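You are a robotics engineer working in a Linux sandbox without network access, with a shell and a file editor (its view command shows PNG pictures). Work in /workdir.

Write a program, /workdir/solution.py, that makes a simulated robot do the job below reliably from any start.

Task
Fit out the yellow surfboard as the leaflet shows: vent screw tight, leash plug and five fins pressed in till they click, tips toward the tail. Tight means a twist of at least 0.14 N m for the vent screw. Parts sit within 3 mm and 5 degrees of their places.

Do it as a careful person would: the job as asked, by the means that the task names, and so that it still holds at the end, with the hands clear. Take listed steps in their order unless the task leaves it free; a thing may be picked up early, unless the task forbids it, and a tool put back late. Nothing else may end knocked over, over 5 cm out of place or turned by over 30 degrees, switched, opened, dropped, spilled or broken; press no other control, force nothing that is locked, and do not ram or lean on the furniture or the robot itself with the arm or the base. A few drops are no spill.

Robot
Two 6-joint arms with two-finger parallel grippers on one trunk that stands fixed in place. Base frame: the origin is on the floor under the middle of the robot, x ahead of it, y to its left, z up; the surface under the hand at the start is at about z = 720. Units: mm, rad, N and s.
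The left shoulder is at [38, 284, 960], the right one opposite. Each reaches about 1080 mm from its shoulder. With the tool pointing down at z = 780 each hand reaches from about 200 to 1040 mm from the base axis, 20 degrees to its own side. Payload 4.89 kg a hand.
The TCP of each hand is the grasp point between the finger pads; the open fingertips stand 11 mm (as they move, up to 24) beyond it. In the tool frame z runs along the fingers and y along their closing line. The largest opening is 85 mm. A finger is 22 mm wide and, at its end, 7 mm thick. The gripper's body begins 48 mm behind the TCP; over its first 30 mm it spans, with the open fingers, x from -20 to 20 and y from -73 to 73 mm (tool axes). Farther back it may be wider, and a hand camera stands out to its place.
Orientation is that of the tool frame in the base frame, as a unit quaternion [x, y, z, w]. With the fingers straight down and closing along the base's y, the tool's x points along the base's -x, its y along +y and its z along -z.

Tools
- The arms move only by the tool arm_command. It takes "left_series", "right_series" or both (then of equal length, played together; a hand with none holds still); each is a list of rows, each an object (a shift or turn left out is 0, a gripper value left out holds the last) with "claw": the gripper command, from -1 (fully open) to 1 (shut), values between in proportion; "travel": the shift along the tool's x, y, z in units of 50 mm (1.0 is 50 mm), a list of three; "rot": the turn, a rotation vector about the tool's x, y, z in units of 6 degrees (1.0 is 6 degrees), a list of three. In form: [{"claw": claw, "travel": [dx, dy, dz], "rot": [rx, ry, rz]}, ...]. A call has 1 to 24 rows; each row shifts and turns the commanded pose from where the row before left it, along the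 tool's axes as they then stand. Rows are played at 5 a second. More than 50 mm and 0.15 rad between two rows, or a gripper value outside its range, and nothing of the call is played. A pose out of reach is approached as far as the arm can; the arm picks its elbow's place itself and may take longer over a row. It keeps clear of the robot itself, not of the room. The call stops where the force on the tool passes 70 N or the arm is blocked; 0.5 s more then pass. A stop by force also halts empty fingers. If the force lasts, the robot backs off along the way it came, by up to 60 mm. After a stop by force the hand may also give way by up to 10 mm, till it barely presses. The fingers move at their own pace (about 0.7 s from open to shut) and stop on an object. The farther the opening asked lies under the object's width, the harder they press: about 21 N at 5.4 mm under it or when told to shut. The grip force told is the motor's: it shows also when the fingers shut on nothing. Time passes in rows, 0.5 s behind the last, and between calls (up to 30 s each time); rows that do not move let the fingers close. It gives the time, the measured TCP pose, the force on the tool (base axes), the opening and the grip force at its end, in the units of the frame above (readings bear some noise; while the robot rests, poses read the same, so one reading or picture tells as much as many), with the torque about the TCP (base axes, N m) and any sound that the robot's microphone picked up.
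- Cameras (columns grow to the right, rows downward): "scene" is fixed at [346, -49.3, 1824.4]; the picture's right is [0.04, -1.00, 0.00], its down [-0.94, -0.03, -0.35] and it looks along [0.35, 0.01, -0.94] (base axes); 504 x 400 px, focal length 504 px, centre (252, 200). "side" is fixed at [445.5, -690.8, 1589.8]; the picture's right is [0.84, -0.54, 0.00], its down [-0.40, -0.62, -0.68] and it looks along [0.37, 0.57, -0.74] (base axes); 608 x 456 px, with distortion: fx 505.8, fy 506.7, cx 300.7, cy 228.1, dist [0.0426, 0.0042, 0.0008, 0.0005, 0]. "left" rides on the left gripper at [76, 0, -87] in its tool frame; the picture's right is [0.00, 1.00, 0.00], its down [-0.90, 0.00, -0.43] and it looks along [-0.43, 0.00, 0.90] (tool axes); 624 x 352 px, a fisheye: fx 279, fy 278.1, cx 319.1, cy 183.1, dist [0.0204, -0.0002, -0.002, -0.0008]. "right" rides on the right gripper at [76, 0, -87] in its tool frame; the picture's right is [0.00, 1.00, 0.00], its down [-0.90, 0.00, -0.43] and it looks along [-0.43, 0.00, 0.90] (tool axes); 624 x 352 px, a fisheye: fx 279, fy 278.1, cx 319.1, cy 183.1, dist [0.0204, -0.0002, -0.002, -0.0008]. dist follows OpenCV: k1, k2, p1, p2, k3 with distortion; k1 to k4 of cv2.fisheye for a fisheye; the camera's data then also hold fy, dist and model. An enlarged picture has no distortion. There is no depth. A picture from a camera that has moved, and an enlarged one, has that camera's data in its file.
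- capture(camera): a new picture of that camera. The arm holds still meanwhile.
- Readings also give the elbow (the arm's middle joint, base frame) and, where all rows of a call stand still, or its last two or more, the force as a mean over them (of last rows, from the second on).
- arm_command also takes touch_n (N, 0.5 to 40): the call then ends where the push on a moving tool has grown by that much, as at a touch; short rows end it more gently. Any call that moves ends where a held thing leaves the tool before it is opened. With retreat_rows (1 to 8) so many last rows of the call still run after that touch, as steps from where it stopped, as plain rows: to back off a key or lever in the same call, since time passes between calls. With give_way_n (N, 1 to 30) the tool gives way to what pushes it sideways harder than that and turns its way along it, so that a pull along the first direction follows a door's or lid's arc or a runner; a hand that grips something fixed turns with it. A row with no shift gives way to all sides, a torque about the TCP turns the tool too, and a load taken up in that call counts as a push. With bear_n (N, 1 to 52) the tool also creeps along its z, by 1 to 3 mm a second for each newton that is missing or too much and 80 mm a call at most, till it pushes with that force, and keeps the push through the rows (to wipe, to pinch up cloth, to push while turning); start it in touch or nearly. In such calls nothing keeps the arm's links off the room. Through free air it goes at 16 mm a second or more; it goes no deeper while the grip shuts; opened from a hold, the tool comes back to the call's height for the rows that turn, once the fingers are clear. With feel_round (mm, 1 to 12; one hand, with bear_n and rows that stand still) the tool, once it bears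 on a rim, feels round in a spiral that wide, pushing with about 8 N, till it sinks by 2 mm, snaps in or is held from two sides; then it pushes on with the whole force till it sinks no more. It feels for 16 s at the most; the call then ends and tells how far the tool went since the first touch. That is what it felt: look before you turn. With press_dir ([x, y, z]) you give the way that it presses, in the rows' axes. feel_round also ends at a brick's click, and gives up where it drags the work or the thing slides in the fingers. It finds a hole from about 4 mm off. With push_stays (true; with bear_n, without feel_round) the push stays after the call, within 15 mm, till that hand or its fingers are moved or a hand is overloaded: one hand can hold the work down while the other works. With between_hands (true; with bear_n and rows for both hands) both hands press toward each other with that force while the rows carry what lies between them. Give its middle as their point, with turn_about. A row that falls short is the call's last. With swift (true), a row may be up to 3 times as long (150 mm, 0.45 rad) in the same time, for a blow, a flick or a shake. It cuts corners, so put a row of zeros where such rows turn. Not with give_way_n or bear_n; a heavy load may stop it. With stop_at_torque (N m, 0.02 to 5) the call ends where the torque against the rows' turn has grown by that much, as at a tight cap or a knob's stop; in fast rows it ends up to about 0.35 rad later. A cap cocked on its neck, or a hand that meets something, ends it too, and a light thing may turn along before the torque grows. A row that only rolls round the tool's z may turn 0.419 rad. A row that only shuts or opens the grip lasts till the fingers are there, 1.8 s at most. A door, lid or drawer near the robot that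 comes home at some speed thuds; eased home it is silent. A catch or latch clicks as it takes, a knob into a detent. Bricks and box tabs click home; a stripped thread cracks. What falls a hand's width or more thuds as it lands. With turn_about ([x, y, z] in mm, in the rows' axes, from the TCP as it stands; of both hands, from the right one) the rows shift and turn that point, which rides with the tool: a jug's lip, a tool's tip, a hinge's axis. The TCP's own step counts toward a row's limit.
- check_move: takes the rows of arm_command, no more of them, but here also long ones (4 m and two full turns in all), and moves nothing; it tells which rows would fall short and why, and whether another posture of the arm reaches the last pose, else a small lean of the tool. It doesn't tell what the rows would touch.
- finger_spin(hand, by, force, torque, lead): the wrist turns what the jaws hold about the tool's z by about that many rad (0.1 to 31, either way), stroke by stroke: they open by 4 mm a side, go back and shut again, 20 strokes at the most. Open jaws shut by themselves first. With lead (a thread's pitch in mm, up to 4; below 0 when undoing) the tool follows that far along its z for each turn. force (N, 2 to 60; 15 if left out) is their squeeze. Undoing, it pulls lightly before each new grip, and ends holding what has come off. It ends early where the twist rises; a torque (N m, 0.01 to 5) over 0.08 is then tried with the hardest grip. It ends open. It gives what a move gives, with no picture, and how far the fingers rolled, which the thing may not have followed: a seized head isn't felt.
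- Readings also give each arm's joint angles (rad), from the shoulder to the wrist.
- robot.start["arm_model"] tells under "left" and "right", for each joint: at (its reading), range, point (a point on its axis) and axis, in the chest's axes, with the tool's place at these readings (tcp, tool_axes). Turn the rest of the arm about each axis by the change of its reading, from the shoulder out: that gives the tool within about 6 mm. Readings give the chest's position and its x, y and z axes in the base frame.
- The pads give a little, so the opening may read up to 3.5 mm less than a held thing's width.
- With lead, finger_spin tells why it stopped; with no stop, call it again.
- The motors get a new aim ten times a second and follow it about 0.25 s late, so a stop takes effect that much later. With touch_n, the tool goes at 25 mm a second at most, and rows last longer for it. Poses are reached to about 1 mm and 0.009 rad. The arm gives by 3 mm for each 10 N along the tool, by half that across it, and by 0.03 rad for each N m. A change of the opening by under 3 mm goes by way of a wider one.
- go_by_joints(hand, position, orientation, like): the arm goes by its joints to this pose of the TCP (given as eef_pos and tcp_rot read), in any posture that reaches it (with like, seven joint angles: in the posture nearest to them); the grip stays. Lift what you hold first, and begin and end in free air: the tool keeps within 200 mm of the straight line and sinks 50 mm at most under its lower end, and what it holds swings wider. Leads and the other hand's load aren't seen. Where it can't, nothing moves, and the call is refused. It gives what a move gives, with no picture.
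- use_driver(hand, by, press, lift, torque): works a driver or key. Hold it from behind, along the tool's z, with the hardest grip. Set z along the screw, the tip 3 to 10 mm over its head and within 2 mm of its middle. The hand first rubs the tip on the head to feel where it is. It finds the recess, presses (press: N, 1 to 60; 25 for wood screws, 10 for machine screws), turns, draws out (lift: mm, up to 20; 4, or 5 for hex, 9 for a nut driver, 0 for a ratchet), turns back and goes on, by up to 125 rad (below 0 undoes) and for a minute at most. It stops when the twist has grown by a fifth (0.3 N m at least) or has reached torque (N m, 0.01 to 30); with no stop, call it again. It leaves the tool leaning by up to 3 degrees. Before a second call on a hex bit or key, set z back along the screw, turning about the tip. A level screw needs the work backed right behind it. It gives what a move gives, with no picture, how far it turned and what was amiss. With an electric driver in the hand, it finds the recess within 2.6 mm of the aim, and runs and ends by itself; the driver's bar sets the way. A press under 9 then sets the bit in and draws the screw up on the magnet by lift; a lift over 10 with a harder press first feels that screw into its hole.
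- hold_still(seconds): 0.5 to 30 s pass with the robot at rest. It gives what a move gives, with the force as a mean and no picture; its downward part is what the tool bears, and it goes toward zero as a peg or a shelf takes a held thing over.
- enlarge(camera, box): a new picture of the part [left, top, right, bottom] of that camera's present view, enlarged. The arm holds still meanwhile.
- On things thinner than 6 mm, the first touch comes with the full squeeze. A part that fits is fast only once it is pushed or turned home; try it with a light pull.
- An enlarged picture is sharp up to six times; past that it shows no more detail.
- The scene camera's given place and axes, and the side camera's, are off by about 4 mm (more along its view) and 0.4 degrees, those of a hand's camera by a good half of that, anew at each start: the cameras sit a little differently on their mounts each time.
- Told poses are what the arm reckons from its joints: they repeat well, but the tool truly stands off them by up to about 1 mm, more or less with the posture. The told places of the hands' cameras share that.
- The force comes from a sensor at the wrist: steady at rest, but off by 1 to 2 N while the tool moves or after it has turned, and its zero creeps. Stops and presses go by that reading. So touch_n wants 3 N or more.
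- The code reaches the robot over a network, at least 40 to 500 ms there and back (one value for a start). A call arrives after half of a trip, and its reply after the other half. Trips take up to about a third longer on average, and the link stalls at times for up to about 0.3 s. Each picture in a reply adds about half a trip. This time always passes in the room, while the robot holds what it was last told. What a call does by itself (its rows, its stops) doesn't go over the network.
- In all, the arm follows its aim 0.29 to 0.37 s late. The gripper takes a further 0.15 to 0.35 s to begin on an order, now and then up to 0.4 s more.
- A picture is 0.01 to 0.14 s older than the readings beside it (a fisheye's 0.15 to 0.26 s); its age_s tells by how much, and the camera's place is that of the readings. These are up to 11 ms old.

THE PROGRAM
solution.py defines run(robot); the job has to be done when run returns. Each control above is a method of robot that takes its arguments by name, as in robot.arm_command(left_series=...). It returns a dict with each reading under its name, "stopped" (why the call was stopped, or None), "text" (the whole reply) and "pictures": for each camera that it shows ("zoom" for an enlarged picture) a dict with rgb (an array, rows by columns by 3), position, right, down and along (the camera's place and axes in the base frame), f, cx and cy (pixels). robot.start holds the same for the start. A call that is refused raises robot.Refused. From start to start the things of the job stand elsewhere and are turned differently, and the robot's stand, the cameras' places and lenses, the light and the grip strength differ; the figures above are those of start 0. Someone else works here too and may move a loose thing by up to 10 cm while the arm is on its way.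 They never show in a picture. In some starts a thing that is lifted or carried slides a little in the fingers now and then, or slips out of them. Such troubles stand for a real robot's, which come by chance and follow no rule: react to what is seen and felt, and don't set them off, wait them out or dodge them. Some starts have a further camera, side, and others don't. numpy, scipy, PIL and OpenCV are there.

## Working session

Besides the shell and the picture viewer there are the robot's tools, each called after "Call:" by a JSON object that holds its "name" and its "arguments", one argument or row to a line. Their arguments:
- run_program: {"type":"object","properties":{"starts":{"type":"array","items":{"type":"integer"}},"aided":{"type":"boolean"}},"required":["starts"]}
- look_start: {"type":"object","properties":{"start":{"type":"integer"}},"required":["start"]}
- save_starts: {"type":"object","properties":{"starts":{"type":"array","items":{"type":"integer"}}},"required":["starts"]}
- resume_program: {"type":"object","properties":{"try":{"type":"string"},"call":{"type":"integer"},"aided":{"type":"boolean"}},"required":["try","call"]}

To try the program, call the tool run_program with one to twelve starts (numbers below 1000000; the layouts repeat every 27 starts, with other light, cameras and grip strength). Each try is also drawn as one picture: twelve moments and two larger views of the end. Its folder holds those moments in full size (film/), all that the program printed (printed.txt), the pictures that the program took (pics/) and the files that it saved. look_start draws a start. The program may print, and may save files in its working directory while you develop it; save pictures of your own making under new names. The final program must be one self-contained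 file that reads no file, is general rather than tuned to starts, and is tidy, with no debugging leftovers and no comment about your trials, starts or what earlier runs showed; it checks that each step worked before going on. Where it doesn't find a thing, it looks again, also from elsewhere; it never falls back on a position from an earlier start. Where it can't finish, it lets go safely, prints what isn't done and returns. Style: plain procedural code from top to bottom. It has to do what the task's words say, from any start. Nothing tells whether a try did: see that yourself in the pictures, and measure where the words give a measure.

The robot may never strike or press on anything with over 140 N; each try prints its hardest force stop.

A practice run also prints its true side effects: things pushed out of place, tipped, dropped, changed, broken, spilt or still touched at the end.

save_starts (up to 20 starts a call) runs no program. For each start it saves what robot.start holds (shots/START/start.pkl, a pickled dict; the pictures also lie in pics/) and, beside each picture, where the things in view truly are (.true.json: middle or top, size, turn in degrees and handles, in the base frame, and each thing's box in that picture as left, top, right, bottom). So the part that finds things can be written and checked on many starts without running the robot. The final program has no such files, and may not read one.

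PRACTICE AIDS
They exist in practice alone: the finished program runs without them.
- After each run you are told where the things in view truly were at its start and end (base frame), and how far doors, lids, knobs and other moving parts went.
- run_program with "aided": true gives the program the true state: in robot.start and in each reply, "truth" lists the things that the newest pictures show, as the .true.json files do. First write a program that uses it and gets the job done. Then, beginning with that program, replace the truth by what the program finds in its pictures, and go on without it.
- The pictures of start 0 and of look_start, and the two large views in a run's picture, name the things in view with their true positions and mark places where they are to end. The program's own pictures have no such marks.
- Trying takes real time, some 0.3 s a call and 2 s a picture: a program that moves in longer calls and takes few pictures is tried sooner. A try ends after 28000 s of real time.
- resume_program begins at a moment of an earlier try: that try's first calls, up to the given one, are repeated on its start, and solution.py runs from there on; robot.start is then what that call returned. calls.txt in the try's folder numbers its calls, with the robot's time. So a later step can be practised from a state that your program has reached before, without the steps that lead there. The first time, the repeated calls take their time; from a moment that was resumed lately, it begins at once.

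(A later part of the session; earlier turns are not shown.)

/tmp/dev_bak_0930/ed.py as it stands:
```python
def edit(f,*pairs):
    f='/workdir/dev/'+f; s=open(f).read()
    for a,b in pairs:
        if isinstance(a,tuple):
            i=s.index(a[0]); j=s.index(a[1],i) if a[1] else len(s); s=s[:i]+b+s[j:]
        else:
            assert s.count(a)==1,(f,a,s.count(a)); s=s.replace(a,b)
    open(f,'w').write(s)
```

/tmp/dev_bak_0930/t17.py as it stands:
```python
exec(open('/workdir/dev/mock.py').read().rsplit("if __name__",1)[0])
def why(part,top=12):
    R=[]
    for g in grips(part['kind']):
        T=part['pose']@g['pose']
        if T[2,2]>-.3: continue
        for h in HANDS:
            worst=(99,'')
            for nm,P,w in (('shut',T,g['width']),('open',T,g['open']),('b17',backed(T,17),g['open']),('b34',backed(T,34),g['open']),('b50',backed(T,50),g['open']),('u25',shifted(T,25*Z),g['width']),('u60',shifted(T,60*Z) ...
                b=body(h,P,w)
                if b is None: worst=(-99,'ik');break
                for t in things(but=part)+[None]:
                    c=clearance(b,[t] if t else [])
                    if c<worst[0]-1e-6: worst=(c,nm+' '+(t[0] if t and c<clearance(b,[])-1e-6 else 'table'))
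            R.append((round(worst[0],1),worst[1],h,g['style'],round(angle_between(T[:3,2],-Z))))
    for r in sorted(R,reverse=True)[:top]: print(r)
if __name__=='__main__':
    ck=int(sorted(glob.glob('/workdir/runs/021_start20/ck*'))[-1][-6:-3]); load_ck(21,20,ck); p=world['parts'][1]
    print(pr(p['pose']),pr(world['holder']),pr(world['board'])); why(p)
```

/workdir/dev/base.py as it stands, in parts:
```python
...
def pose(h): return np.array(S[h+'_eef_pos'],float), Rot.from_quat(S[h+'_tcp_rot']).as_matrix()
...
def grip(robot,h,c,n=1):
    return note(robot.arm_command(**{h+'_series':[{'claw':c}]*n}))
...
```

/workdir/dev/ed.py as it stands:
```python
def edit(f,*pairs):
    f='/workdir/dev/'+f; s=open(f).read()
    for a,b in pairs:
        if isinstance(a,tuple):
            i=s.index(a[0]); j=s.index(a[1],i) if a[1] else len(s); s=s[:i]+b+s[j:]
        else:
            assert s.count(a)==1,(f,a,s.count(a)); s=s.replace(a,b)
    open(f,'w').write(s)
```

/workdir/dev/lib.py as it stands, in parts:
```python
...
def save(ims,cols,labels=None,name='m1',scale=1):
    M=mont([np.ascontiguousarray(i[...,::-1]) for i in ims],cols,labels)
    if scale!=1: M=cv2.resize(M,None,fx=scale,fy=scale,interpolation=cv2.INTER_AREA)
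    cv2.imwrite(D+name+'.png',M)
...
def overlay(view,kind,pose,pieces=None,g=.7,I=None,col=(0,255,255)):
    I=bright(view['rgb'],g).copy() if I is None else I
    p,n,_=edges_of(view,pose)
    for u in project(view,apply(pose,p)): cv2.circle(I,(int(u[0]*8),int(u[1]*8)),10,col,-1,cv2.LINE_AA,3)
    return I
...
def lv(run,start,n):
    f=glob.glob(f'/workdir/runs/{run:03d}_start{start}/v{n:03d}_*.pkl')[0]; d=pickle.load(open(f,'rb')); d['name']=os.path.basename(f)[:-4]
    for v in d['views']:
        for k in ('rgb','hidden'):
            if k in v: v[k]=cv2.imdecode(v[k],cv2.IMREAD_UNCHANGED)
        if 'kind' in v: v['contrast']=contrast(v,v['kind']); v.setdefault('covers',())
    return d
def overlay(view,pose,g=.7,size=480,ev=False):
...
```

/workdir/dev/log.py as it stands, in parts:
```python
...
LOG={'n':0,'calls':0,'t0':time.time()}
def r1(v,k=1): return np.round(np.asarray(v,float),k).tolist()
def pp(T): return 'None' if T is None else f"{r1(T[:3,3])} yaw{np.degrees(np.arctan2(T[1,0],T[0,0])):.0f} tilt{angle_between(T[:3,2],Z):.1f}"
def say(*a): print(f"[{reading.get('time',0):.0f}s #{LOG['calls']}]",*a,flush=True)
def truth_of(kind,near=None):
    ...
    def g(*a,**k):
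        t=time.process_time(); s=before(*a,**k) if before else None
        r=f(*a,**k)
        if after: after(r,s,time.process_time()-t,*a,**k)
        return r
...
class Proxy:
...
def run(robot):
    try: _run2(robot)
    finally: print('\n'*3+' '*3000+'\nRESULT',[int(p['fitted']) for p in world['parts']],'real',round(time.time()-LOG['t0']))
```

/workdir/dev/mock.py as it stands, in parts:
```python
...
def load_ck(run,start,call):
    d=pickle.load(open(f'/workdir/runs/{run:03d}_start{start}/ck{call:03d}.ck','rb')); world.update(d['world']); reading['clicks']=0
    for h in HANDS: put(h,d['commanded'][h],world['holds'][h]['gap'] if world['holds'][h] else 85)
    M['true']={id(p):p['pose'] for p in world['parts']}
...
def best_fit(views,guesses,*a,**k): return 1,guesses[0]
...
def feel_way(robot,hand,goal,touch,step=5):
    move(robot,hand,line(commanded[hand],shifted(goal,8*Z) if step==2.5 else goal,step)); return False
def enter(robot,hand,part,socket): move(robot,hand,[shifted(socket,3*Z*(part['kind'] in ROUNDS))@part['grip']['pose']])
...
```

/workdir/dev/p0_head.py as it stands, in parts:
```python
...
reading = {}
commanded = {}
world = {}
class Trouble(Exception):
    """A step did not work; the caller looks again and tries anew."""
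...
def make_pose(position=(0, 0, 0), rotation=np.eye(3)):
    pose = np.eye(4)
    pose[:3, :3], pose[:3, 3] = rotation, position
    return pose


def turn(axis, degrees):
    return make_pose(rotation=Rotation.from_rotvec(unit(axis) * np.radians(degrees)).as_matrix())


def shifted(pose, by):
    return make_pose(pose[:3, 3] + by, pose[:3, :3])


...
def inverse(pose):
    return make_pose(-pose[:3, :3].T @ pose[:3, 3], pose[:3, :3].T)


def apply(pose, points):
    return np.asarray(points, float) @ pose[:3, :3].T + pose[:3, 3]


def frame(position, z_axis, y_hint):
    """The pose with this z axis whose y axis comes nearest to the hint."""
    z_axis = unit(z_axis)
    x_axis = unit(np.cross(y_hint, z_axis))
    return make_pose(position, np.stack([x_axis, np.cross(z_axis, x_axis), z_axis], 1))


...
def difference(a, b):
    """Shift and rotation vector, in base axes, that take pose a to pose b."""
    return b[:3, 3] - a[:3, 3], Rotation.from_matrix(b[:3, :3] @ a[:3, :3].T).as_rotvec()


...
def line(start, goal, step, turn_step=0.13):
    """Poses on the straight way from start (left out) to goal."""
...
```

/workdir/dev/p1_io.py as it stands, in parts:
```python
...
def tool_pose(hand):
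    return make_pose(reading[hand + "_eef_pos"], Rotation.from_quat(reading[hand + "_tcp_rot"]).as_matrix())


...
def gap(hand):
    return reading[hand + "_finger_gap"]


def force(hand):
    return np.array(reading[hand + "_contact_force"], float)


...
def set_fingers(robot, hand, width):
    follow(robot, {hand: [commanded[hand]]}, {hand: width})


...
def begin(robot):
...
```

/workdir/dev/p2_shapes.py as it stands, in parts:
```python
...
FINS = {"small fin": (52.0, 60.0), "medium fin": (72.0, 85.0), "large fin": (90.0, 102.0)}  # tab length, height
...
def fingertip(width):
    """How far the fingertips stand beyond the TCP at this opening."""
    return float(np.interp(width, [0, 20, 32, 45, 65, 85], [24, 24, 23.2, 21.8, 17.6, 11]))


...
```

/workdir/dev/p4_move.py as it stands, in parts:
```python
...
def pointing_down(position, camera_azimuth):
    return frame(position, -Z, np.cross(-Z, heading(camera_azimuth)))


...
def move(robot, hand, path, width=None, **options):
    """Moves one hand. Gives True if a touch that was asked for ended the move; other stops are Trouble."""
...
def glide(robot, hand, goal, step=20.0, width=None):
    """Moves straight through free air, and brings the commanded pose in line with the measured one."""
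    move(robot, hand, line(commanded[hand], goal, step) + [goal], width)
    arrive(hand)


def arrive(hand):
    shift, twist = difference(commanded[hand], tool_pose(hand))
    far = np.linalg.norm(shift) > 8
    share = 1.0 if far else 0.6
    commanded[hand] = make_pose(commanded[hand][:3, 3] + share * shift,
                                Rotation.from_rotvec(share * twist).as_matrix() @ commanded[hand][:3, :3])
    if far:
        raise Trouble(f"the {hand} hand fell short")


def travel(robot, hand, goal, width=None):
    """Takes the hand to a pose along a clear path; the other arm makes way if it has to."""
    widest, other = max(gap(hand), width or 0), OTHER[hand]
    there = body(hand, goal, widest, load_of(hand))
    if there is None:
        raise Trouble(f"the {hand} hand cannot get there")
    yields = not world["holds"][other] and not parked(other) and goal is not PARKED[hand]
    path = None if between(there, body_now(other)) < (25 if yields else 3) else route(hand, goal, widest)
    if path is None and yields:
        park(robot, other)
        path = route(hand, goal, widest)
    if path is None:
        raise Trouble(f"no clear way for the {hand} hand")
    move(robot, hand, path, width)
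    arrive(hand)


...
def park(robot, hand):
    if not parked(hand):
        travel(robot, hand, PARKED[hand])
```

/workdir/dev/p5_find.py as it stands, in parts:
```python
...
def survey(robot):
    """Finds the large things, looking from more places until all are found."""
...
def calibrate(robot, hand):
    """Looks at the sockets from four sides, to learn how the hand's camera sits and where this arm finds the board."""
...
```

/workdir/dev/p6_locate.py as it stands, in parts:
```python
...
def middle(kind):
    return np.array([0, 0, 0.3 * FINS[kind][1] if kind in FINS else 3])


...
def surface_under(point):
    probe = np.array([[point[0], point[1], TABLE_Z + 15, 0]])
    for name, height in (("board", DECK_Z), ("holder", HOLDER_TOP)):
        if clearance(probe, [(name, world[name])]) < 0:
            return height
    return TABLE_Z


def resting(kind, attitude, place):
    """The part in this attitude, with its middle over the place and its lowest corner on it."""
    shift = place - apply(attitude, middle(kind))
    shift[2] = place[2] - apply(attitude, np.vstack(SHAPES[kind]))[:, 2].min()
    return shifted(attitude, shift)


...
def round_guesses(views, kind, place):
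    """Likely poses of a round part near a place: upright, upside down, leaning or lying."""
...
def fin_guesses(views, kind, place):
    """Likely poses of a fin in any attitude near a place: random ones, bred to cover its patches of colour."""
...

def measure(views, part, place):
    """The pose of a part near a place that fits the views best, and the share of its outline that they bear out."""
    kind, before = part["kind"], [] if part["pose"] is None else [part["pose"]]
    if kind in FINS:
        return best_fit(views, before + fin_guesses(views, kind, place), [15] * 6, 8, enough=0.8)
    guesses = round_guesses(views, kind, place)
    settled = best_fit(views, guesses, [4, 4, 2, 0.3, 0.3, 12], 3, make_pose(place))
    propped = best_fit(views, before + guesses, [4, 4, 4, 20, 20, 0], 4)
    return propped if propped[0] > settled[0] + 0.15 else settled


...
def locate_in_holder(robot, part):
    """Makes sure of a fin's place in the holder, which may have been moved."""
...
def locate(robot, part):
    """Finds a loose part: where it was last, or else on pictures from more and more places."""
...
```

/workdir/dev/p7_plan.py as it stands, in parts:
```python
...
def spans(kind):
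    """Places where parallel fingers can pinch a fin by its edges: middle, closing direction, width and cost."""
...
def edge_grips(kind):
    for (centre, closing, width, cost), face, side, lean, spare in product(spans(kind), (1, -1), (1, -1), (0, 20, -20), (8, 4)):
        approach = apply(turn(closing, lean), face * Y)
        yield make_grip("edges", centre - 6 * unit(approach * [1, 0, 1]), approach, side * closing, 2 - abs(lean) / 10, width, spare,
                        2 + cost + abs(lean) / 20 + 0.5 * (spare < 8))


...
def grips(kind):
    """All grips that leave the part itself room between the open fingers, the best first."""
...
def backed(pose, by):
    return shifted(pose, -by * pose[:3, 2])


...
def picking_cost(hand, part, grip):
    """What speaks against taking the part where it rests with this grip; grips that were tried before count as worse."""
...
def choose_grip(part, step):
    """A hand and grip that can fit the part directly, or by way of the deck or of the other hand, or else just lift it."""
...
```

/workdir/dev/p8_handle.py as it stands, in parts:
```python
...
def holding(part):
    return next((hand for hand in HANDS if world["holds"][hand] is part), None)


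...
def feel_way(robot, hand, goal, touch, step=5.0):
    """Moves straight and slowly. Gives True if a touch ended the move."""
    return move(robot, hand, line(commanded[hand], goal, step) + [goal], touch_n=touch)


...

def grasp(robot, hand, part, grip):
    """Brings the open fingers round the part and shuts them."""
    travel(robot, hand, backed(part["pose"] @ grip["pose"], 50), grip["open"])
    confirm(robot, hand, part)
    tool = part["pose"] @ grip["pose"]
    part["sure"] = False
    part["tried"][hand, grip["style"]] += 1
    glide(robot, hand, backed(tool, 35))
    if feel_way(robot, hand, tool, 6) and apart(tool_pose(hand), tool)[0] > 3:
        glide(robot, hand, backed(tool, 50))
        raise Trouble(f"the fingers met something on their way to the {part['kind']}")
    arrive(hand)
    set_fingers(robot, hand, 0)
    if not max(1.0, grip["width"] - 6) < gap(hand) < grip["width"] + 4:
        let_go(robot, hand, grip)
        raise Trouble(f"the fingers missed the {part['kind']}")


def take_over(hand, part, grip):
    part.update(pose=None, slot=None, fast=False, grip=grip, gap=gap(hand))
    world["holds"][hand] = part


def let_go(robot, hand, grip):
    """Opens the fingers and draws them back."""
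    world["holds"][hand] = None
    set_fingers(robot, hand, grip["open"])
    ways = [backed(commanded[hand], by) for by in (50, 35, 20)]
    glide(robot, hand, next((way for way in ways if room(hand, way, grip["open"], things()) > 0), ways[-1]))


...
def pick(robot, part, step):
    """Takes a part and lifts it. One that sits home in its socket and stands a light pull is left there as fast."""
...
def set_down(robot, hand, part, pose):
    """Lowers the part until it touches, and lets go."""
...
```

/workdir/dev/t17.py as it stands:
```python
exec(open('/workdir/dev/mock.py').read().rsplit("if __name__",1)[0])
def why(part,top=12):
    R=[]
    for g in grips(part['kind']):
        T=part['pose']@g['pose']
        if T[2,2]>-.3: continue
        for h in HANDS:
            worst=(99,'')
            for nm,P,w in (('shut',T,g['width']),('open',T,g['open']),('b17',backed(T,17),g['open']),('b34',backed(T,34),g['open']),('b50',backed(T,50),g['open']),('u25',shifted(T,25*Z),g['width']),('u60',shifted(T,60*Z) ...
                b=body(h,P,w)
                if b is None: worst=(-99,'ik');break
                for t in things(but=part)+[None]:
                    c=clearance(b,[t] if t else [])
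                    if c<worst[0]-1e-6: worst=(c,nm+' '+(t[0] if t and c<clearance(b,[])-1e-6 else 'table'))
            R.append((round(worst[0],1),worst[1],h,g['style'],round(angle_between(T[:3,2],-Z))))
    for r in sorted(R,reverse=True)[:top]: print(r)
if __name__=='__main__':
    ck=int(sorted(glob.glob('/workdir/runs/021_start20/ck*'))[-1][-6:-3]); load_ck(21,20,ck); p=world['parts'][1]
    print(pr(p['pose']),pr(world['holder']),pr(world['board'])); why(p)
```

View /workdir/dev/m1.png

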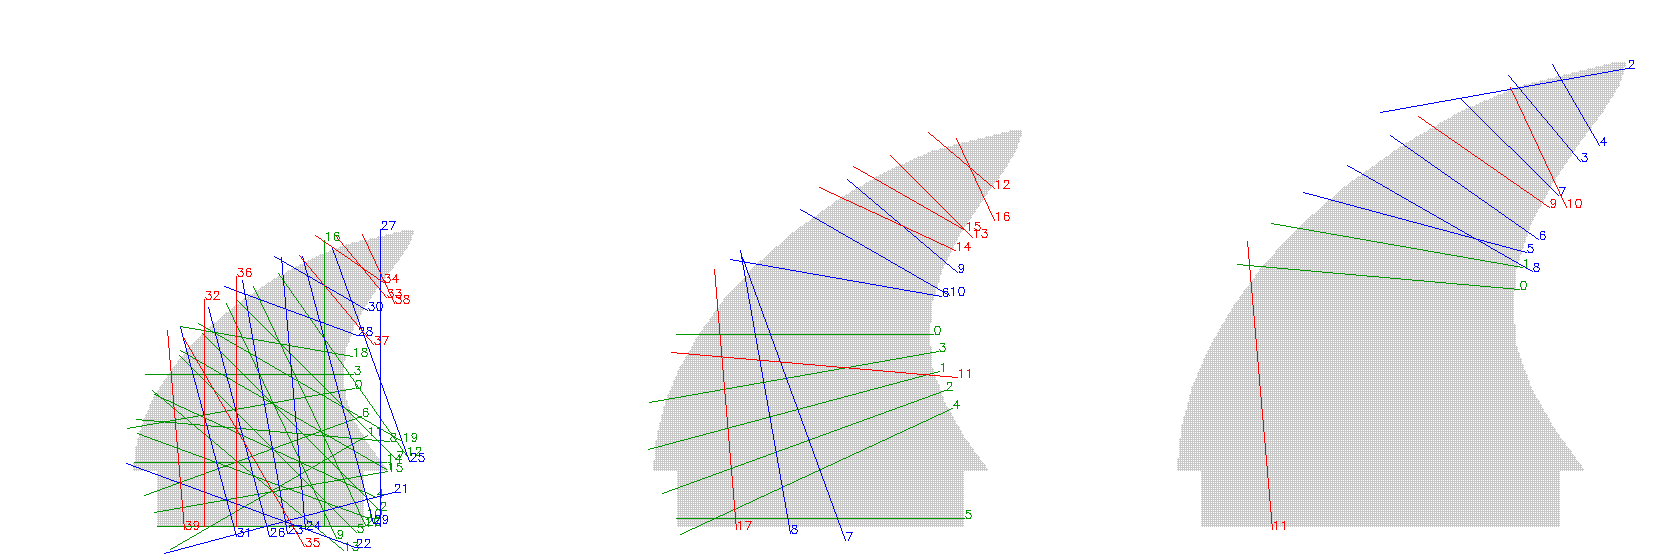

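```bash
cd /workdir/dev; python3 - <<'E'
from ed import edit
edit('p2_shapes.py',("    return float(np.interp(width, [0, 20, 32, 45, 65, 85], [24, 24, 23.2, 21.8, 17.6, 11]))","    return np.sqrt(57 ** 2 - (width / 2 - 6.2) ** 2) - 33"))
edit('p4_move.py',
 (("def arrive(hand):","def travel("),'''def arrive(robot, hand):
    """Brings the commanded pose in line with the measured one; a hand that is held up stops pushing."""
    shift, twist = difference(commanded[hand], tool_pose(hand))
    if np.linalg.norm(shift) > 8:
        if np.linalg.norm(force(hand)) > 10:
            move(robot, hand, line(commanded[hand], tool_pose(hand), 20))
        raise Trouble(f"the {hand} hand fell short")
    commanded[hand] = make_pose(commanded[hand][:3, 3] + 0.6 * shift,
                                Rotation.from_rotvec(0.6 * twist).as_matrix() @ commanded[hand][:3, :3])


'''),
 ('''    """Moves straight through free air, and brings the commanded pose in line with the measured one."""
    move(robot, hand, line(commanded[hand], goal, step) + [goal], width)
    arrive(hand)''','''    """Moves straight through free air."""
    move(robot, hand, line(commanded[hand], goal, step) + [goal], width)
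    arrive(robot, hand)'''),
 ("    move(robot, hand, path, width)\n    arrive(hand)","    move(robot, hand, path, width)\n    arrive(robot, hand)"))
edit('p8_handle.py',
 (('''    glide(robot, hand, backed(tool, 35))''','def take_over'),'''    glide(robot, hand, backed(tool, 35))
    # The fingertips advance as they shut. Round a fin's edges they first feel for what it lies on, so as to skim that.
    skim = fingertip(grip["width"]) - fingertip(grip["open"]) if grip["style"] == "edges" else 0
    feel_way(robot, hand, backed(tool, -skim - 5 * (skim > 0)), 5)
    if apply(inverse(tool), tool_pose(hand)[:3, 3])[2] < skim - 3:
        glide(robot, hand, backed(tool, 50))
        raise Trouble(f"the fingers met something on their way to the {part['kind']}")
    arrive(robot, hand)
    if skim:
        move(robot, hand, [backed(commanded[hand], skim - 1)])
    if not shut_on(robot, hand, grip["width"]):
        let_go(robot, hand, grip)
        raise Trouble(f"the fingers missed the {part['kind']}")


'''),
 ('def grasp(robot','''def shut_on(robot, hand, width):
    """Shuts the fingers, at first only so far that they cannot dig into the table. Gives whether they hold so wide a thing."""
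    if width > 40:
        set_fingers(robot, hand, width - 12)
        if gap(hand) < width - 10:
            return False
    set_fingers(robot, hand, 0)
    return max(1.0, 0.85 * width - 4) < gap(hand) < width + 5


def grasp(robot'''))
edit('p6_locate.py',
 ("""        return best_fit(views, before + fin_guesses(views, kind, place), [15] * 6, 8, enough=0.8)
    guesses = round_guesses(views, kind, place)
    settled = best_fit(views, guesses, [4, 4, 2, 0.3, 0.3, 12], 3, make_pose(place))
    propped = best_fit(views, before + guesses, [4, 4, 4, 20, 20, 0], 4)
    return propped if propped[0] > settled[0] + 0.15 else settled
""","""        propped = best_fit(views, before + fin_guesses(views, kind, place), [15] * 6, 8, enough=0.8)
        guesses = [] if propped[1] is None else [laid_flat(kind, propped[1])]
    else:
        guesses = round_guesses(views, kind, place)
        propped = best_fit(views, before + guesses, [4, 4, 4, 20, 20, 0], 4)
    settled = best_fit(views, guesses, [4, 4, 2, 0.3, 0.3, 12], 3, make_pose(place))
    return propped if propped[0] > settled[0] + (0.05 if kind in FINS else 0.15) else settled
"""),
 ("def measure(views",'''def laid_flat(kind, pose):
    """A fin's pose, tipped by the shortest way until it lies flat on what is under it."""
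    centre = apply(pose, middle(kind))
    attitude = frame((0, 0, 0), pose[:3, 2] * [1, 1, 0] + 1e-3 * X, np.copysign(1, pose[2, 1]) * Z)
    return resting(kind, attitude, np.append(centre[:2], surface_under(centre)))


def measure(views'''))
s=open('log.py').read()
s=s.replace("""def say(*a): print(f"[{reading.get('time',0):.0f}s #{LOG['calls']}]",*a,flush=True)""",
"""import builtins
def print(*a,**k):
    if 'f' not in LOG: LOG['f']=open('log.txt','w')
    builtins.print(*a,file=LOG['f'],flush=True)
def say(*a): print(f"[{reading.get('time',0):.0f}s #{LOG['calls']}]",*a)""")
s=s.replace("""print('\\n'*3+' '*3000+'\\nRESULT'""","""builtins.print('RESULT'""")
open('log.py','w').write(s)
s=open('mock.py').read()
s=s.replace("move(robot,hand,line(commanded[hand],shifted(goal,8*Z) if step==2.5 else goal,step)); return False","move(robot,hand,line(commanded[hand],shifted(goal,8*Z) if step==2.5 else goal,step)); return False")
open('mock.py','w').write(s)
E
cat > t21.py <<'E'
exec(open('/workdir/dev/t17.py').read().rsplit("if __name__",1)[0])
import re,multiprocessing as mp
def cases():
    R=[]
    for d in sorted(glob.glob('/workdir/runs/022_start*')):
        st=int(d.split('start')[1]); L=open(d+'/printed.txt').read().split('\n'); seen=set()
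        for i,l in enumerate(L):
            m=re.match(r'\[\d+s #(\d+)\] -- step (\d)',l)
            if m and i and 'no hand can' in L[i-1] and m[2] not in seen: seen.add(m[2]); R.append((st,int(m[1]),int(m[2])))
    return R
def one(c):
    st,ck,step=c; load_ck(22,st,ck); p=world['parts'][step]; t=time.time()
    if abs(p['pose'][2,1])>.99: p['pose']=laid_flat(p['kind'],p['pose'])
    try: h,g=choose_grip(p,step); r=f"{h} {g['style']} w{g['width']:.0f} c{g['cost']:.1f}"
    except Trouble as e: r='NONE'
    return f"{c} {p['kind']} n_z {p['pose'][2,1]:.2f} {apply(p['pose'],middle(p['kind'])).round()} {r} {time.time()-t:.0f}s"
if __name__=='__main__':
    for k in FINS: print(k,len(grips(k)))
    with mp.Pool(4) as P:
        for r in P.imap(one,cases()): print(r)
E
nproc; timeout 550 python3 t21.py
```

```text
2
small fin 2655
medium fin 1677
large fin 1365
(104, 164, 3) medium fin n_z -1.00 [810. 151. 786.] NONE 12s
(104, 302, 6) large fin n_z 1.00 [646. 288. 786.] right edges w63 c4.1 13s
(105, 280, 5) large fin n_z -1.00 [883.   1. 724.] NONE 9s
(82, 83, 2) small fin n_z 1.00 [718.  13. 724.] right edges w58 c2.0 27s
(82, 158, 4) medium fin n_z 0.90 [657.  10. 734.] left edges w75 c3.4 24s
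(84, 63, 2) small fin n_z -0.88 [735.  47. 732.] NONE 42s
(85, 257, 6) large fin n_z 1.00 [697. 219. 786.] right edges w71 c2.5 33s
(92, 216, 5) large fin n_z 1.00 [833. 456. 786.] left edges w64 c2.8 22s
(94, 114, 3) medium fin n_z -0.93 [ 922. -107.  734.] NONE 18s
(94, 200, 5) large fin n_z -1.00 [ 965. -102.  724.] NONE 9s
(95, 58, 2) small fin n_z -1.00 [620.  33. 724.] left edges w57 c3.6 32s
(97, 62, 2) small fin n_z -0.87 [760.  -6. 732.] left edges w57 c3.4 39s
(97, 103, 3) medium fin n_z -1.00 [848.  31. 724.] right edges w75 c2.3 16s
(97, 200, 5) large fin n_z 1.00 [945. 178. 724.] NONE 12s
(97, 262, 6) large fin n_z -1.00 [923. 102. 724.] NONE 16s
(98, 358, 6) large fin n_z -1.00 [797. 347. 786.] left edges w72 c4.9 14s
```

```bash
cd /workdir/dev; python3 - <<'E'
exec(open('/workdir/dev/lib.py').read())
import re
ims=[];Ls=[]
for st,ck in [(105,280),(84,63),(94,114),(94,200),(97,200),(97,262),(104,164),(82,158)]:
    L=open(f'/workdir/runs/022_start{st}/printed.txt').read().split('\n')
    n=[int(m[2]) for m in (re.match(r'\[\d+s #(\d+)\]   fit v(\d+)_measure',l) for l in L) if m and int(m[1])<=ck][-1]
    d=lv(22,st,n); ims.append(overlay(d['views'][0],d['result'][1],size=400)); Ls.append(f'{st} {ck} {d["result"][0]:.2f}')
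save(ims,4,Ls)
E
```

```text
(no output)
```

View /workdir/dev/m1.png

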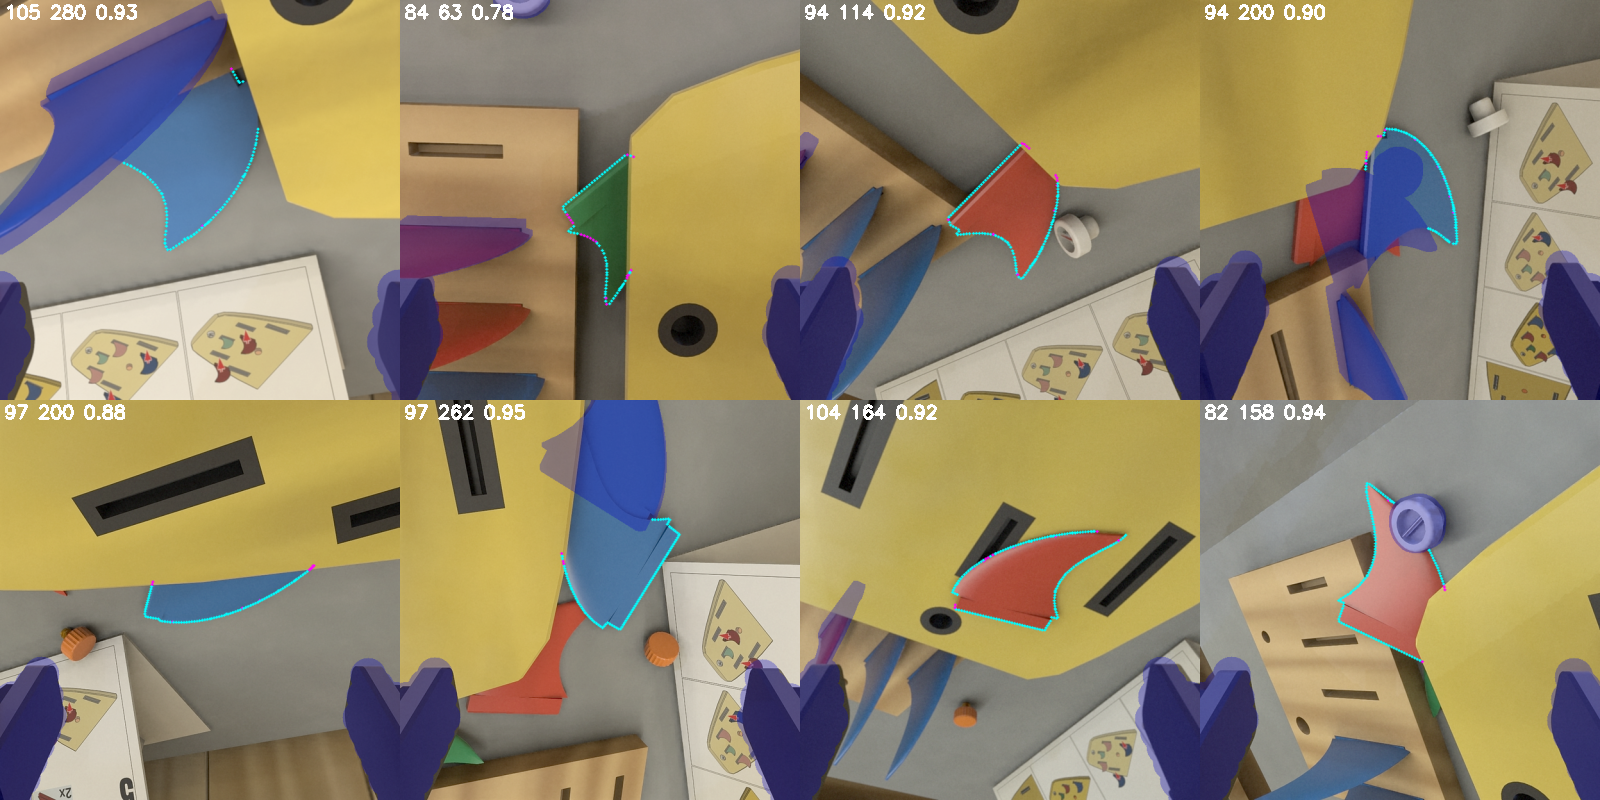

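```bash
cd /workdir/dev; cat > t22.py <<'E'
exec(open('/workdir/dev/t17.py').read().rsplit("if __name__",1)[0])
load_ck(22,104,164); p=world['parts'][3]; print([ (q['kind'],q['pose'] is not None and q['pose'][:3,3].round()) for q in world['parts']]); print(pr(p['pose']),p['pose'][:3,1]); p['pose']=laid_flat(p['kind'],p['pose']); print(pr(p['pose'])); why(p,4)
E
python3 t22.py
cat > e8.py <<'E'


def tru(kind,near):
    T=[t for t in reading.get('truth',[]) if t['name']==kind]
    t=min(T,key=lambda t:np.linalg.norm(np.array(t['centre'])-near)); return t['centre'],t['yaw']
def run(robot):
    robot=Proxy(robot); begin(robot); survey(robot); calibrate(robot,'left'); world['board_by']['right']=world['board']
    st=int(os.path.basename(os.getcwd()).split('start')[-1]) if 'start' in os.getcwd() else int(robot.start['pictures']['scene']['rgb'].sum())
    mode=int(robot.start['pictures']['scene']['rgb'].sum())%6
    idx=[5,5,5,5,3,2][mode]; part=world['parts'][idx]; LOG['part']=part; kind=part['kind']; hand='left'
    locate_in_holder(robot,part); pick(robot,part,idx); hand=holding(part)
    ontable=mode in (3,5)
    spot=apply(world['board'],[-180,-20,0])
    set_down(robot,hand,part,shifted(world['board']@turn(X,-25),spot-world['board'][:3,3]+16*Z))
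    part.update(pose=None,near=spot); park(robot,'right'); hand='left'
    S=spans(kind); order=[(k,lean) for k in range(min(len(S),9)) for lean in (0,20)]
    rng=np.random.default_rng(mode); order=[order[i] for i in rng.permutation(len(order))[:8]]
    G=list(edge_grips(kind)); per=len(G)//len(S)
    for k,lean in order:
        try:
            locate(robot,part)
            opts=[g for i,g in enumerate(G[k*per:(k+1)*per]) if i%2==0 and ((i//2)%3>0)==(lean>0)]
            c,g=min(((picking_cost(hand,part,g),g) for g in opts),key=lambda o:o[0])
            if c==np.inf: say('TEST',kind,k,lean,'unreachable'); continue
            pose=part['pose']
            try: grasp(robot,hand,part,g)
            except Trouble as e: say('TEST',kind,k,lean,f"w{g['width']:.0f}",'GRASP',e); commanded[hand]=tool_pose(hand); continue
            g0=gap(hand); f0=force(hand); take_over(hand,part,g); T=commanded[hand]
            try:
                feel_way(robot,hand,shifted(T,25*Z),9); g1=gap(hand)
                up=shifted(T,45*Z); move(robot,hand,line(commanded[hand],up,30)+line(up,shifted(up,90*Y),32)+line(shifted(up,90*Y),up,32)+[up]); g2=gap(hand)
                say('TEST',kind,k,lean,f"w{g['width']:.0f}",'OK',g0,g1,g2,r1(f0,0))
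                feel_way(robot,hand,shifted(T,-3*Z),4,2.5); part.update(pose=pose,sure=False); let_go(robot,hand,g)
            except Trouble as e: say('TEST',kind,k,lean,f"w{g['width']:.0f}",'LOST',g0,r1(f0,0)); commanded[hand]=tool_pose(hand)
        except Trouble as e: say('TEST trouble',e); commanded[hand]=tool_pose(hand)
    for push,tilt,way in ((4,0,40*Y),(8,0,-40*Y),(8,35,40*Y),(14,35,-40*Y)):
        try:
            locate(robot,part); c=apply(part['pose'],middle(kind)); before=tru(kind,c)
            tool=backed(shifted(pointing_down(c,180)@turn(Y,0),3*Z),0); tool=make_pose(c+3*Z,turn(Y,-tilt)[:3,:3]@tool[:3,:3]); tool=backed(tool,24+11*np.tan(np.radians(tilt)))
            travel(robot,hand,shifted(tool,30*Z),0); feel_way(robot,hand,shifted(tool,-10*Z),3,2.5)
            p0=tool_pose(hand)[:3,3]
            move(robot,hand,[commanded[hand]]*3+line(commanded[hand],shifted(commanded[hand],way),5),bear_n=push,press_dir=(-tool_pose(hand)[2,:3]).tolist())
            f=force(hand); p1=tool_pose(hand)[:3,3]; glide(robot,hand,shifted(commanded[hand],40*Z)); part['sure']=False
            locate(robot,part); after=tru(kind,c)
            say('DRAG',kind,push,tilt,'tool',r1(p1-p0),'F',r1(f),'fin',r1(np.subtract(after[0],before[0])),after[1]-before[1])
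        except Trouble as e: say('DRAG trouble',e); commanded[hand]=tool_pose(hand)
    builtins.print('ok',mode)
E
./mk log e8
```

```text
[('vent screw', array([ 893., -104.,  732.])), ('leash plug', array([ 599., -255.,  733.])), ('small fin', False), ('medium fin', array([814., 126., 785.])), ('medium fin', array([713.,  -1., 742.])), ('large fin', array([762.,  -8., 742.])), ('large fin', array([812., -15., 742.]))]
[814.4 126.3 785.4] x[ 0.98  0.18 -0.  ] z[-0.18  0.98 -0.02] [-0.   -0.02 -1.  ]
[814.3 126.3 785.5] x[ 0.98  0.18 -0.  ] z[-0.17  0.98  0.  ]
(np.float64(-0.3), 'shut board', 'left', 'edges', 0)
(np.float64(-0.3), 'shut board', 'left', 'edges', 0)
(np.float64(-0.3), 'shut board', 'left', 'edges', 0)
(np.float64(-0.3), 'shut board', 'left', 'edges', 0)
2109 solution.py
```

```bash
cd /workdir/dev; python3 - <<'E'
from ed import edit
edit('p7_plan.py',("side * closing, 2 - abs(lean) / 10, width","side * closing, -abs(lean) / 8, width"))
edit('p8_handle.py',("-skim - 5 * (skim > 0)","-skim - 7 * (skim > 0)"))
E
./mk log e8
```

```text
2109 solution.py
```

Call:
{"name": "run_program", "arguments": {
  "starts": [82,84,85,89,92,94,95,98,104,105],
  "aided": true
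}}

```text
start 82: the program ran to its end; ended at 437 s after 163 calls; force stops 0; side effects: none; picture: runs/023_start82/film.png
truly, at the start (base frame, mm): large fin middle [825.0, -103.0, 786.0], turned -95.0 degrees; large fin middle [775.0, -99.0, 786.0], turned -95.0 degrees; medium fin middle [725.0, -94.0, 777.0], turned -95.0 degrees; medium fin middle [675.0, -90.0, 777.0], turned -95.0 degrees; small fin middle [625.0, -84.0, 765.0], turned -95.0 degrees; leash plug middle [617.0, 48.0, 732.0], turned -71.0 degrees; vent screw middle [934.0, -127.0, 732.0], turned -52.0 degrees; fin holder middle [723.0, -114.0, 731.0], turned -95.0 degrees
truly, at the end (base frame, mm): large fin middle [825.0, -103.0, 786.0], turned -95.0 degrees; large fin middle [853.0, 396.0, 785.0], turned -52.0 degrees; medium fin middle [725.0, -94.0, 777.0], turned -95.0 degrees; medium fin middle [675.0, -90.0, 777.0], turned -95.0 degrees; small fin middle [626.0, -84.0, 765.0], turned -95.0 degrees; leash plug middle [617.0, 48.0, 732.0], turned -71.0 degrees; vent screw middle [934.0, -127.0, 732.0], turned -52.0 degrees
ok 3

start 84: the program ran to its end; ended at 405 s after 183 calls; force stops 0; side effects: none; picture: runs/023_start84/film.png
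truly, at the start (base frame, mm): large fin middle [886.0, -60.0, 786.0], turned -92.0 degrees; large fin middle [837.0, -58.0, 786.0], turned -92.0 degrees; medium fin middle [787.0, -56.0, 777.0], turned -92.0 degrees; medium fin middle [737.0, -54.0, 777.0], turned -92.0 degrees; small fin middle [687.0, -52.0, 765.0], turned -92.0 degrees; leash plug middle [599.0, -8.0, 732.0], turned -52.0 degrees; vent screw middle [889.0, -260.0, 732.0], turned 68.0 degrees
truly, at the end (base frame, mm): large fin middle [887.0, -60.0, 786.0], turned -92.0 degrees; large fin middle [837.0, -58.0, 786.0], turned -92.0 degrees; medium fin middle [788.0, -56.0, 777.0], turned -92.0 degrees; medium fin middle [825.0, 222.0, 785.0], turned -95.0 degrees; small fin middle [688.0, -52.0, 765.0], turned -92.0 degrees; leash plug middle [599.0, -8.0, 732.0], turned -52.0 degrees; vent screw middle [889.0, -260.0, 732.0], turned 68.0 degrees; fin holder middle [787.0, -77.0, 731.0], turned -92.0 degrees; leaflet middle [1062.0, -129.0, 853.0], turned -85.0 degrees
ok 4

start 85: the program ran to its end; ended at 425 s after 185 calls; force stops 0; side effects: none; picture: runs/023_start85/film.png
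truly, at the start (base frame, mm): large fin middle [951.0, -96.0, 786.0], turned -95.0 degrees; large fin middle [901.0, -92.0, 786.0], turned -95.0 degrees; medium fin middle [851.0, -87.0, 777.0], turned -95.0 degrees; medium fin middle [801.0, -83.0, 777.0], turned -95.0 degrees; small fin middle [751.0, -78.0, 765.0], turned -95.0 degrees; leash plug middle [633.0, -224.0, 732.0], turned 35.0 degrees; vent screw middle [689.0, -313.0, 732.0], turned -39.0 degrees; fin holder middle [849.0, -108.0, 731.0], turned -95.0 degrees
truly, at the end (base frame, mm): large fin middle [951.0, -96.0, 786.0], turned -95.0 degrees; large fin middle [901.0, -92.0, 786.0], turned -95.0 degrees; medium fin middle [851.0, -87.0, 777.0], turned -95.0 degrees; medium fin middle [801.0, -83.0, 777.0], turned -95.0 degrees; small fin middle [839.0, 264.0, 785.0], turned -88.0 degrees; leash plug middle [633.0, -224.0, 732.0], turned 35.0 degrees; vent screw middle [689.0, -313.0, 732.0], turned -39.0 degrees; fin holder middle [850.0, -108.0, 731.0], turned -95.0 degrees
ok 5

start 89: the program ran to its end; ended at 341 s after 154 calls; force stops 0; side effects: none; picture: runs/023_start89/film.png
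truly, at the start (base frame, mm): large fin middle [834.0, -54.0, 786.0], turned -77.0 degrees; large fin middle [785.0, -64.0, 786.0], turned -78.0 degrees; medium fin middle [736.0, -73.0, 777.0], turned -78.0 degrees; medium fin middle [687.0, -84.0, 777.0], turned -78.0 degrees; small fin middle [638.0, -94.0, 765.0], turned -78.0 degrees; leash plug middle [681.0, -333.0, 732.0], turned 122.0 degrees; vent screw middle [950.0, -175.0, 732.0], turned 70.0 degrees; fin holder middle [740.0, -94.0, 731.0], turned -78.0 degrees
truly, at the end (base frame, mm): large fin middle [834.0, -54.0, 786.0], turned -77.0 degrees; large fin middle [818.0, 211.0, 785.0], turned -82.0 degrees; medium fin middle [736.0, -73.0, 777.0], turned -78.0 degrees; medium fin middle [687.0, -84.0, 777.0], turned -78.0 degrees; small fin middle [638.0, -94.0, 765.0], turned -78.0 degrees; leash plug middle [681.0, -333.0, 732.0], turned 122.0 degrees; vent screw middle [950.0, -175.0, 732.0], turned 70.0 degrees; fin holder middle [740.0, -94.0, 731.0], turned -78.0 degrees
ok 1

start 92: the program ran to its end; ended at 254 s after 102 calls; force stops 0; side effects: none; picture: runs/023_start92/film.png
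truly, at the start (base frame, mm): large fin middle [847.0, -90.0, 786.0], turned -74.0 degrees; large fin middle [799.0, -104.0, 786.0], turned -74.0 degrees; medium fin middle [750.0, -117.0, 777.0], turned -74.0 degrees; medium fin middle [702.0, -130.0, 777.0], turned -74.0 degrees; small fin middle [654.0, -143.0, 765.0], turned -74.0 degrees; leash plug middle [655.0, -345.0, 732.0], turned 42.0 degrees; vent screw middle [970.0, -120.0, 732.0], turned -52.0 degrees; fin holder middle [756.0, -137.0, 731.0], turned -74.0 degrees
truly, at the end (base frame, mm): large fin middle [847.0, -90.0, 786.0], turned -74.0 degrees; large fin middle [823.0, 209.0, 785.0], turned -81.0 degrees; medium fin middle [751.0, -117.0, 777.0], turned -74.0 degrees; medium fin middle [702.0, -130.0, 777.0], turned -74.0 degrees; small fin middle [654.0, -143.0, 765.0], turned -74.0 degrees; leash plug middle [655.0, -345.0, 732.0], turned 42.0 degrees; vent screw middle [970.0, -120.0, 732.0], turned -52.0 degrees
ok 2

start 94: the program ran to its end; ended at 236 s after 95 calls; force stops 0; side effects: none; picture: runs/023_start94/film.png
truly, at the start (base frame, mm): large fin middle [893.0, -209.0, 786.0], turned -87.0 degrees; large fin middle [843.0, -212.0, 786.0], turned -87.0 degrees; medium fin middle [793.0, -213.0, 777.0], turned -87.0 degrees; medium fin middle [743.0, -216.0, 777.0], turned -87.0 degrees; small fin middle [693.0, -217.0, 765.0], turned -87.0 degrees; leash plug middle [946.0, -76.0, 732.0], turned 111.0 degrees; vent screw middle [613.0, -55.0, 732.0], turned -164.0 degrees; fin holder middle [794.0, -234.0, 731.0], turned -87.0 degrees
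truly, at the end (base frame, mm): large fin middle [892.0, -209.0, 786.0], turned -87.0 degrees; large fin middle [802.0, 176.0, 785.0], turned -89.0 degrees; medium fin middle [792.0, -213.0, 777.0], turned -87.0 degrees; medium fin middle [742.0, -216.0, 777.0], turned -87.0 degrees; small fin middle [692.0, -217.0, 765.0], turned -87.0 degrees; leash plug middle [946.0, -76.0, 732.0], turned 111.0 degrees; vent screw middle [613.0, -55.0, 732.0], turned -164.0 degrees; fin holder middle [793.0, -234.0, 731.0], turned -87.0 degrees
ok 3

start 95: the program ran to its end; ended at 408 s after 174 calls; force stops 0; side effects: none; picture: runs/023_start95/film.png
truly, at the start (base frame, mm): large fin middle [804.0, -87.0, 786.0], turned -85.0 degrees; large fin middle [754.0, -91.0, 786.0], turned -85.0 degrees; medium fin middle [704.0, -94.0, 777.0], turned -85.0 degrees; medium fin middle [655.0, -98.0, 777.0], turned -85.0 degrees; small fin middle [605.0, -102.0, 765.0], turned -85.0 degrees; leash plug middle [882.0, -143.0, 732.0], turned -10.0 degrees; vent screw middle [764.0, -272.0, 732.0], turned 166.0 degrees; fin holder middle [706.0, -115.0, 731.0], turned -85.0 degrees
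truly, at the end (base frame, mm): large fin middle [806.0, -87.0, 786.0], turned -85.0 degrees; large fin middle [801.0, 235.0, 785.0], turned -87.0 degrees; medium fin middle [706.0, -94.0, 777.0], turned -85.0 degrees; medium fin middle [657.0, -98.0, 777.0], turned -85.0 degrees; small fin middle [607.0, -101.0, 765.0], turned -85.0 degrees; leash plug middle [882.0, -143.0, 732.0], turned -10.0 degrees; vent screw middle [764.0, -272.0, 732.0], turned 166.0 degrees; fin holder middle [708.0, -115.0, 731.0], turned -85.0 degrees
ok 3

start 98: the program ran to its end; ended at 408 s after 180 calls; force stops 0; side effects: none; picture: runs/023_start98/film.png
truly, at the start (base frame, mm): large fin middle [826.0, -109.0, 786.0], turned -93.0 degrees; large fin middle [777.0, -107.0, 786.0], turned -93.0 degrees; medium fin middle [727.0, -103.0, 777.0], turned -93.0 degrees; medium fin middle [677.0, -101.0, 777.0], turned -93.0 degrees; small fin middle [627.0, -97.0, 765.0], turned -93.0 degrees; leash plug middle [706.0, -276.0, 732.0], turned 86.0 degrees; vent screw middle [851.0, -284.0, 732.0], turned 175.0 degrees; fin holder middle [726.0, -124.0, 731.0], turned -93.0 degrees
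truly, at the end (base frame, mm): large fin middle [826.0, -109.0, 786.0], turned -93.0 degrees; large fin middle [813.0, 223.0, 785.0], turned -102.0 degrees; medium fin middle [727.0, -103.0, 777.0], turned -93.0 degrees; medium fin middle [677.0, -101.0, 777.0], turned -93.0 degrees; small fin middle [627.0, -97.0, 765.0], turned -93.0 degrees; leash plug middle [706.0, -276.0, 732.0], turned 86.0 degrees; vent screw middle [851.0, -284.0, 732.0], turned 175.0 degrees; fin holder middle [726.0, -124.0, 731.0], turned -93.0 degrees; leaflet middle [1065.0, -129.0, 853.0], turned -102.0 degrees
ok 3

start 104: the program ran to its end; ended at 443 s after 183 calls; force stops 0; side effects: none; picture: runs/023_start104/film.png
truly, at the start (base frame, mm): large fin middle [811.0, -21.0, 786.0], turned -98.0 degrees; large fin middle [761.0, -14.0, 786.0], turned -98.0 degrees; medium fin middle [712.0, -6.0, 777.0], turned -98.0 degrees; medium fin middle [662.0, 0.0, 777.0], turned -98.0 degrees; small fin middle [613.0, 8.0, 765.0], turned -98.0 degrees; leash plug middle [598.0, -255.0, 732.0], turned -100.0 degrees; vent screw middle [892.0, -104.0, 732.0], turned 173.0 degrees; fin holder middle [709.0, -27.0, 731.0], turned -98.0 degrees
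truly, at the end (base frame, mm): large fin middle [811.0, -21.0, 786.0], turned -98.0 degrees; large fin middle [808.0, 267.0, 785.0], turned -86.0 degrees; medium fin middle [712.0, -6.0, 777.0], turned -98.0 degrees; medium fin middle [662.0, 0.0, 777.0], turned -98.0 degrees; small fin middle [613.0, 8.0, 765.0], turned -98.0 degrees; leash plug middle [598.0, -255.0, 732.0], turned -100.0 degrees; vent screw middle [892.0, -104.0, 732.0], turned 173.0 degrees; fin holder middle [709.0, -27.0, 731.0], turned -98.0 degrees
ok 2

start 105: the program ran to its end; ended at 397 s after 173 calls; force stops 0; side effects: none; picture: runs/023_start105/film.png
truly, at the start (base frame, mm): large fin middle [808.0, -10.0, 786.0], turned -83.0 degrees; large fin middle [759.0, -16.0, 786.0], turned -83.0 degrees; medium fin middle [709.0, -22.0, 777.0], turned -83.0 degrees; medium fin middle [659.0, -28.0, 777.0], turned -83.0 degrees; small fin middle [609.0, -33.0, 765.0], turned -83.0 degrees; leash plug middle [885.0, 22.0, 732.0], turned 160.0 degrees; vent screw middle [723.0, -201.0, 732.0], turned 79.0 degrees; fin holder middle [711.0, -42.0, 731.0], turned -83.0 degrees
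truly, at the end (base frame, mm): large fin middle [808.0, -10.0, 786.0], turned -83.0 degrees; large fin middle [818.0, 267.0, 785.0], turned -79.0 degrees; medium fin middle [709.0, -21.0, 777.0], turned -83.0 degrees; medium fin middle [659.0, -28.0, 777.0], turned -83.0 degrees; small fin middle [610.0, -33.0, 765.0], turned -83.0 degrees; leash plug middle [885.0, 22.0, 732.0], turned 160.0 degrees; vent screw middle [723.0, -201.0, 732.0], turned 79.0 degrees; fin holder middle [711.0, -42.0, 731.0], turned -83.0 degrees
ok 2
```

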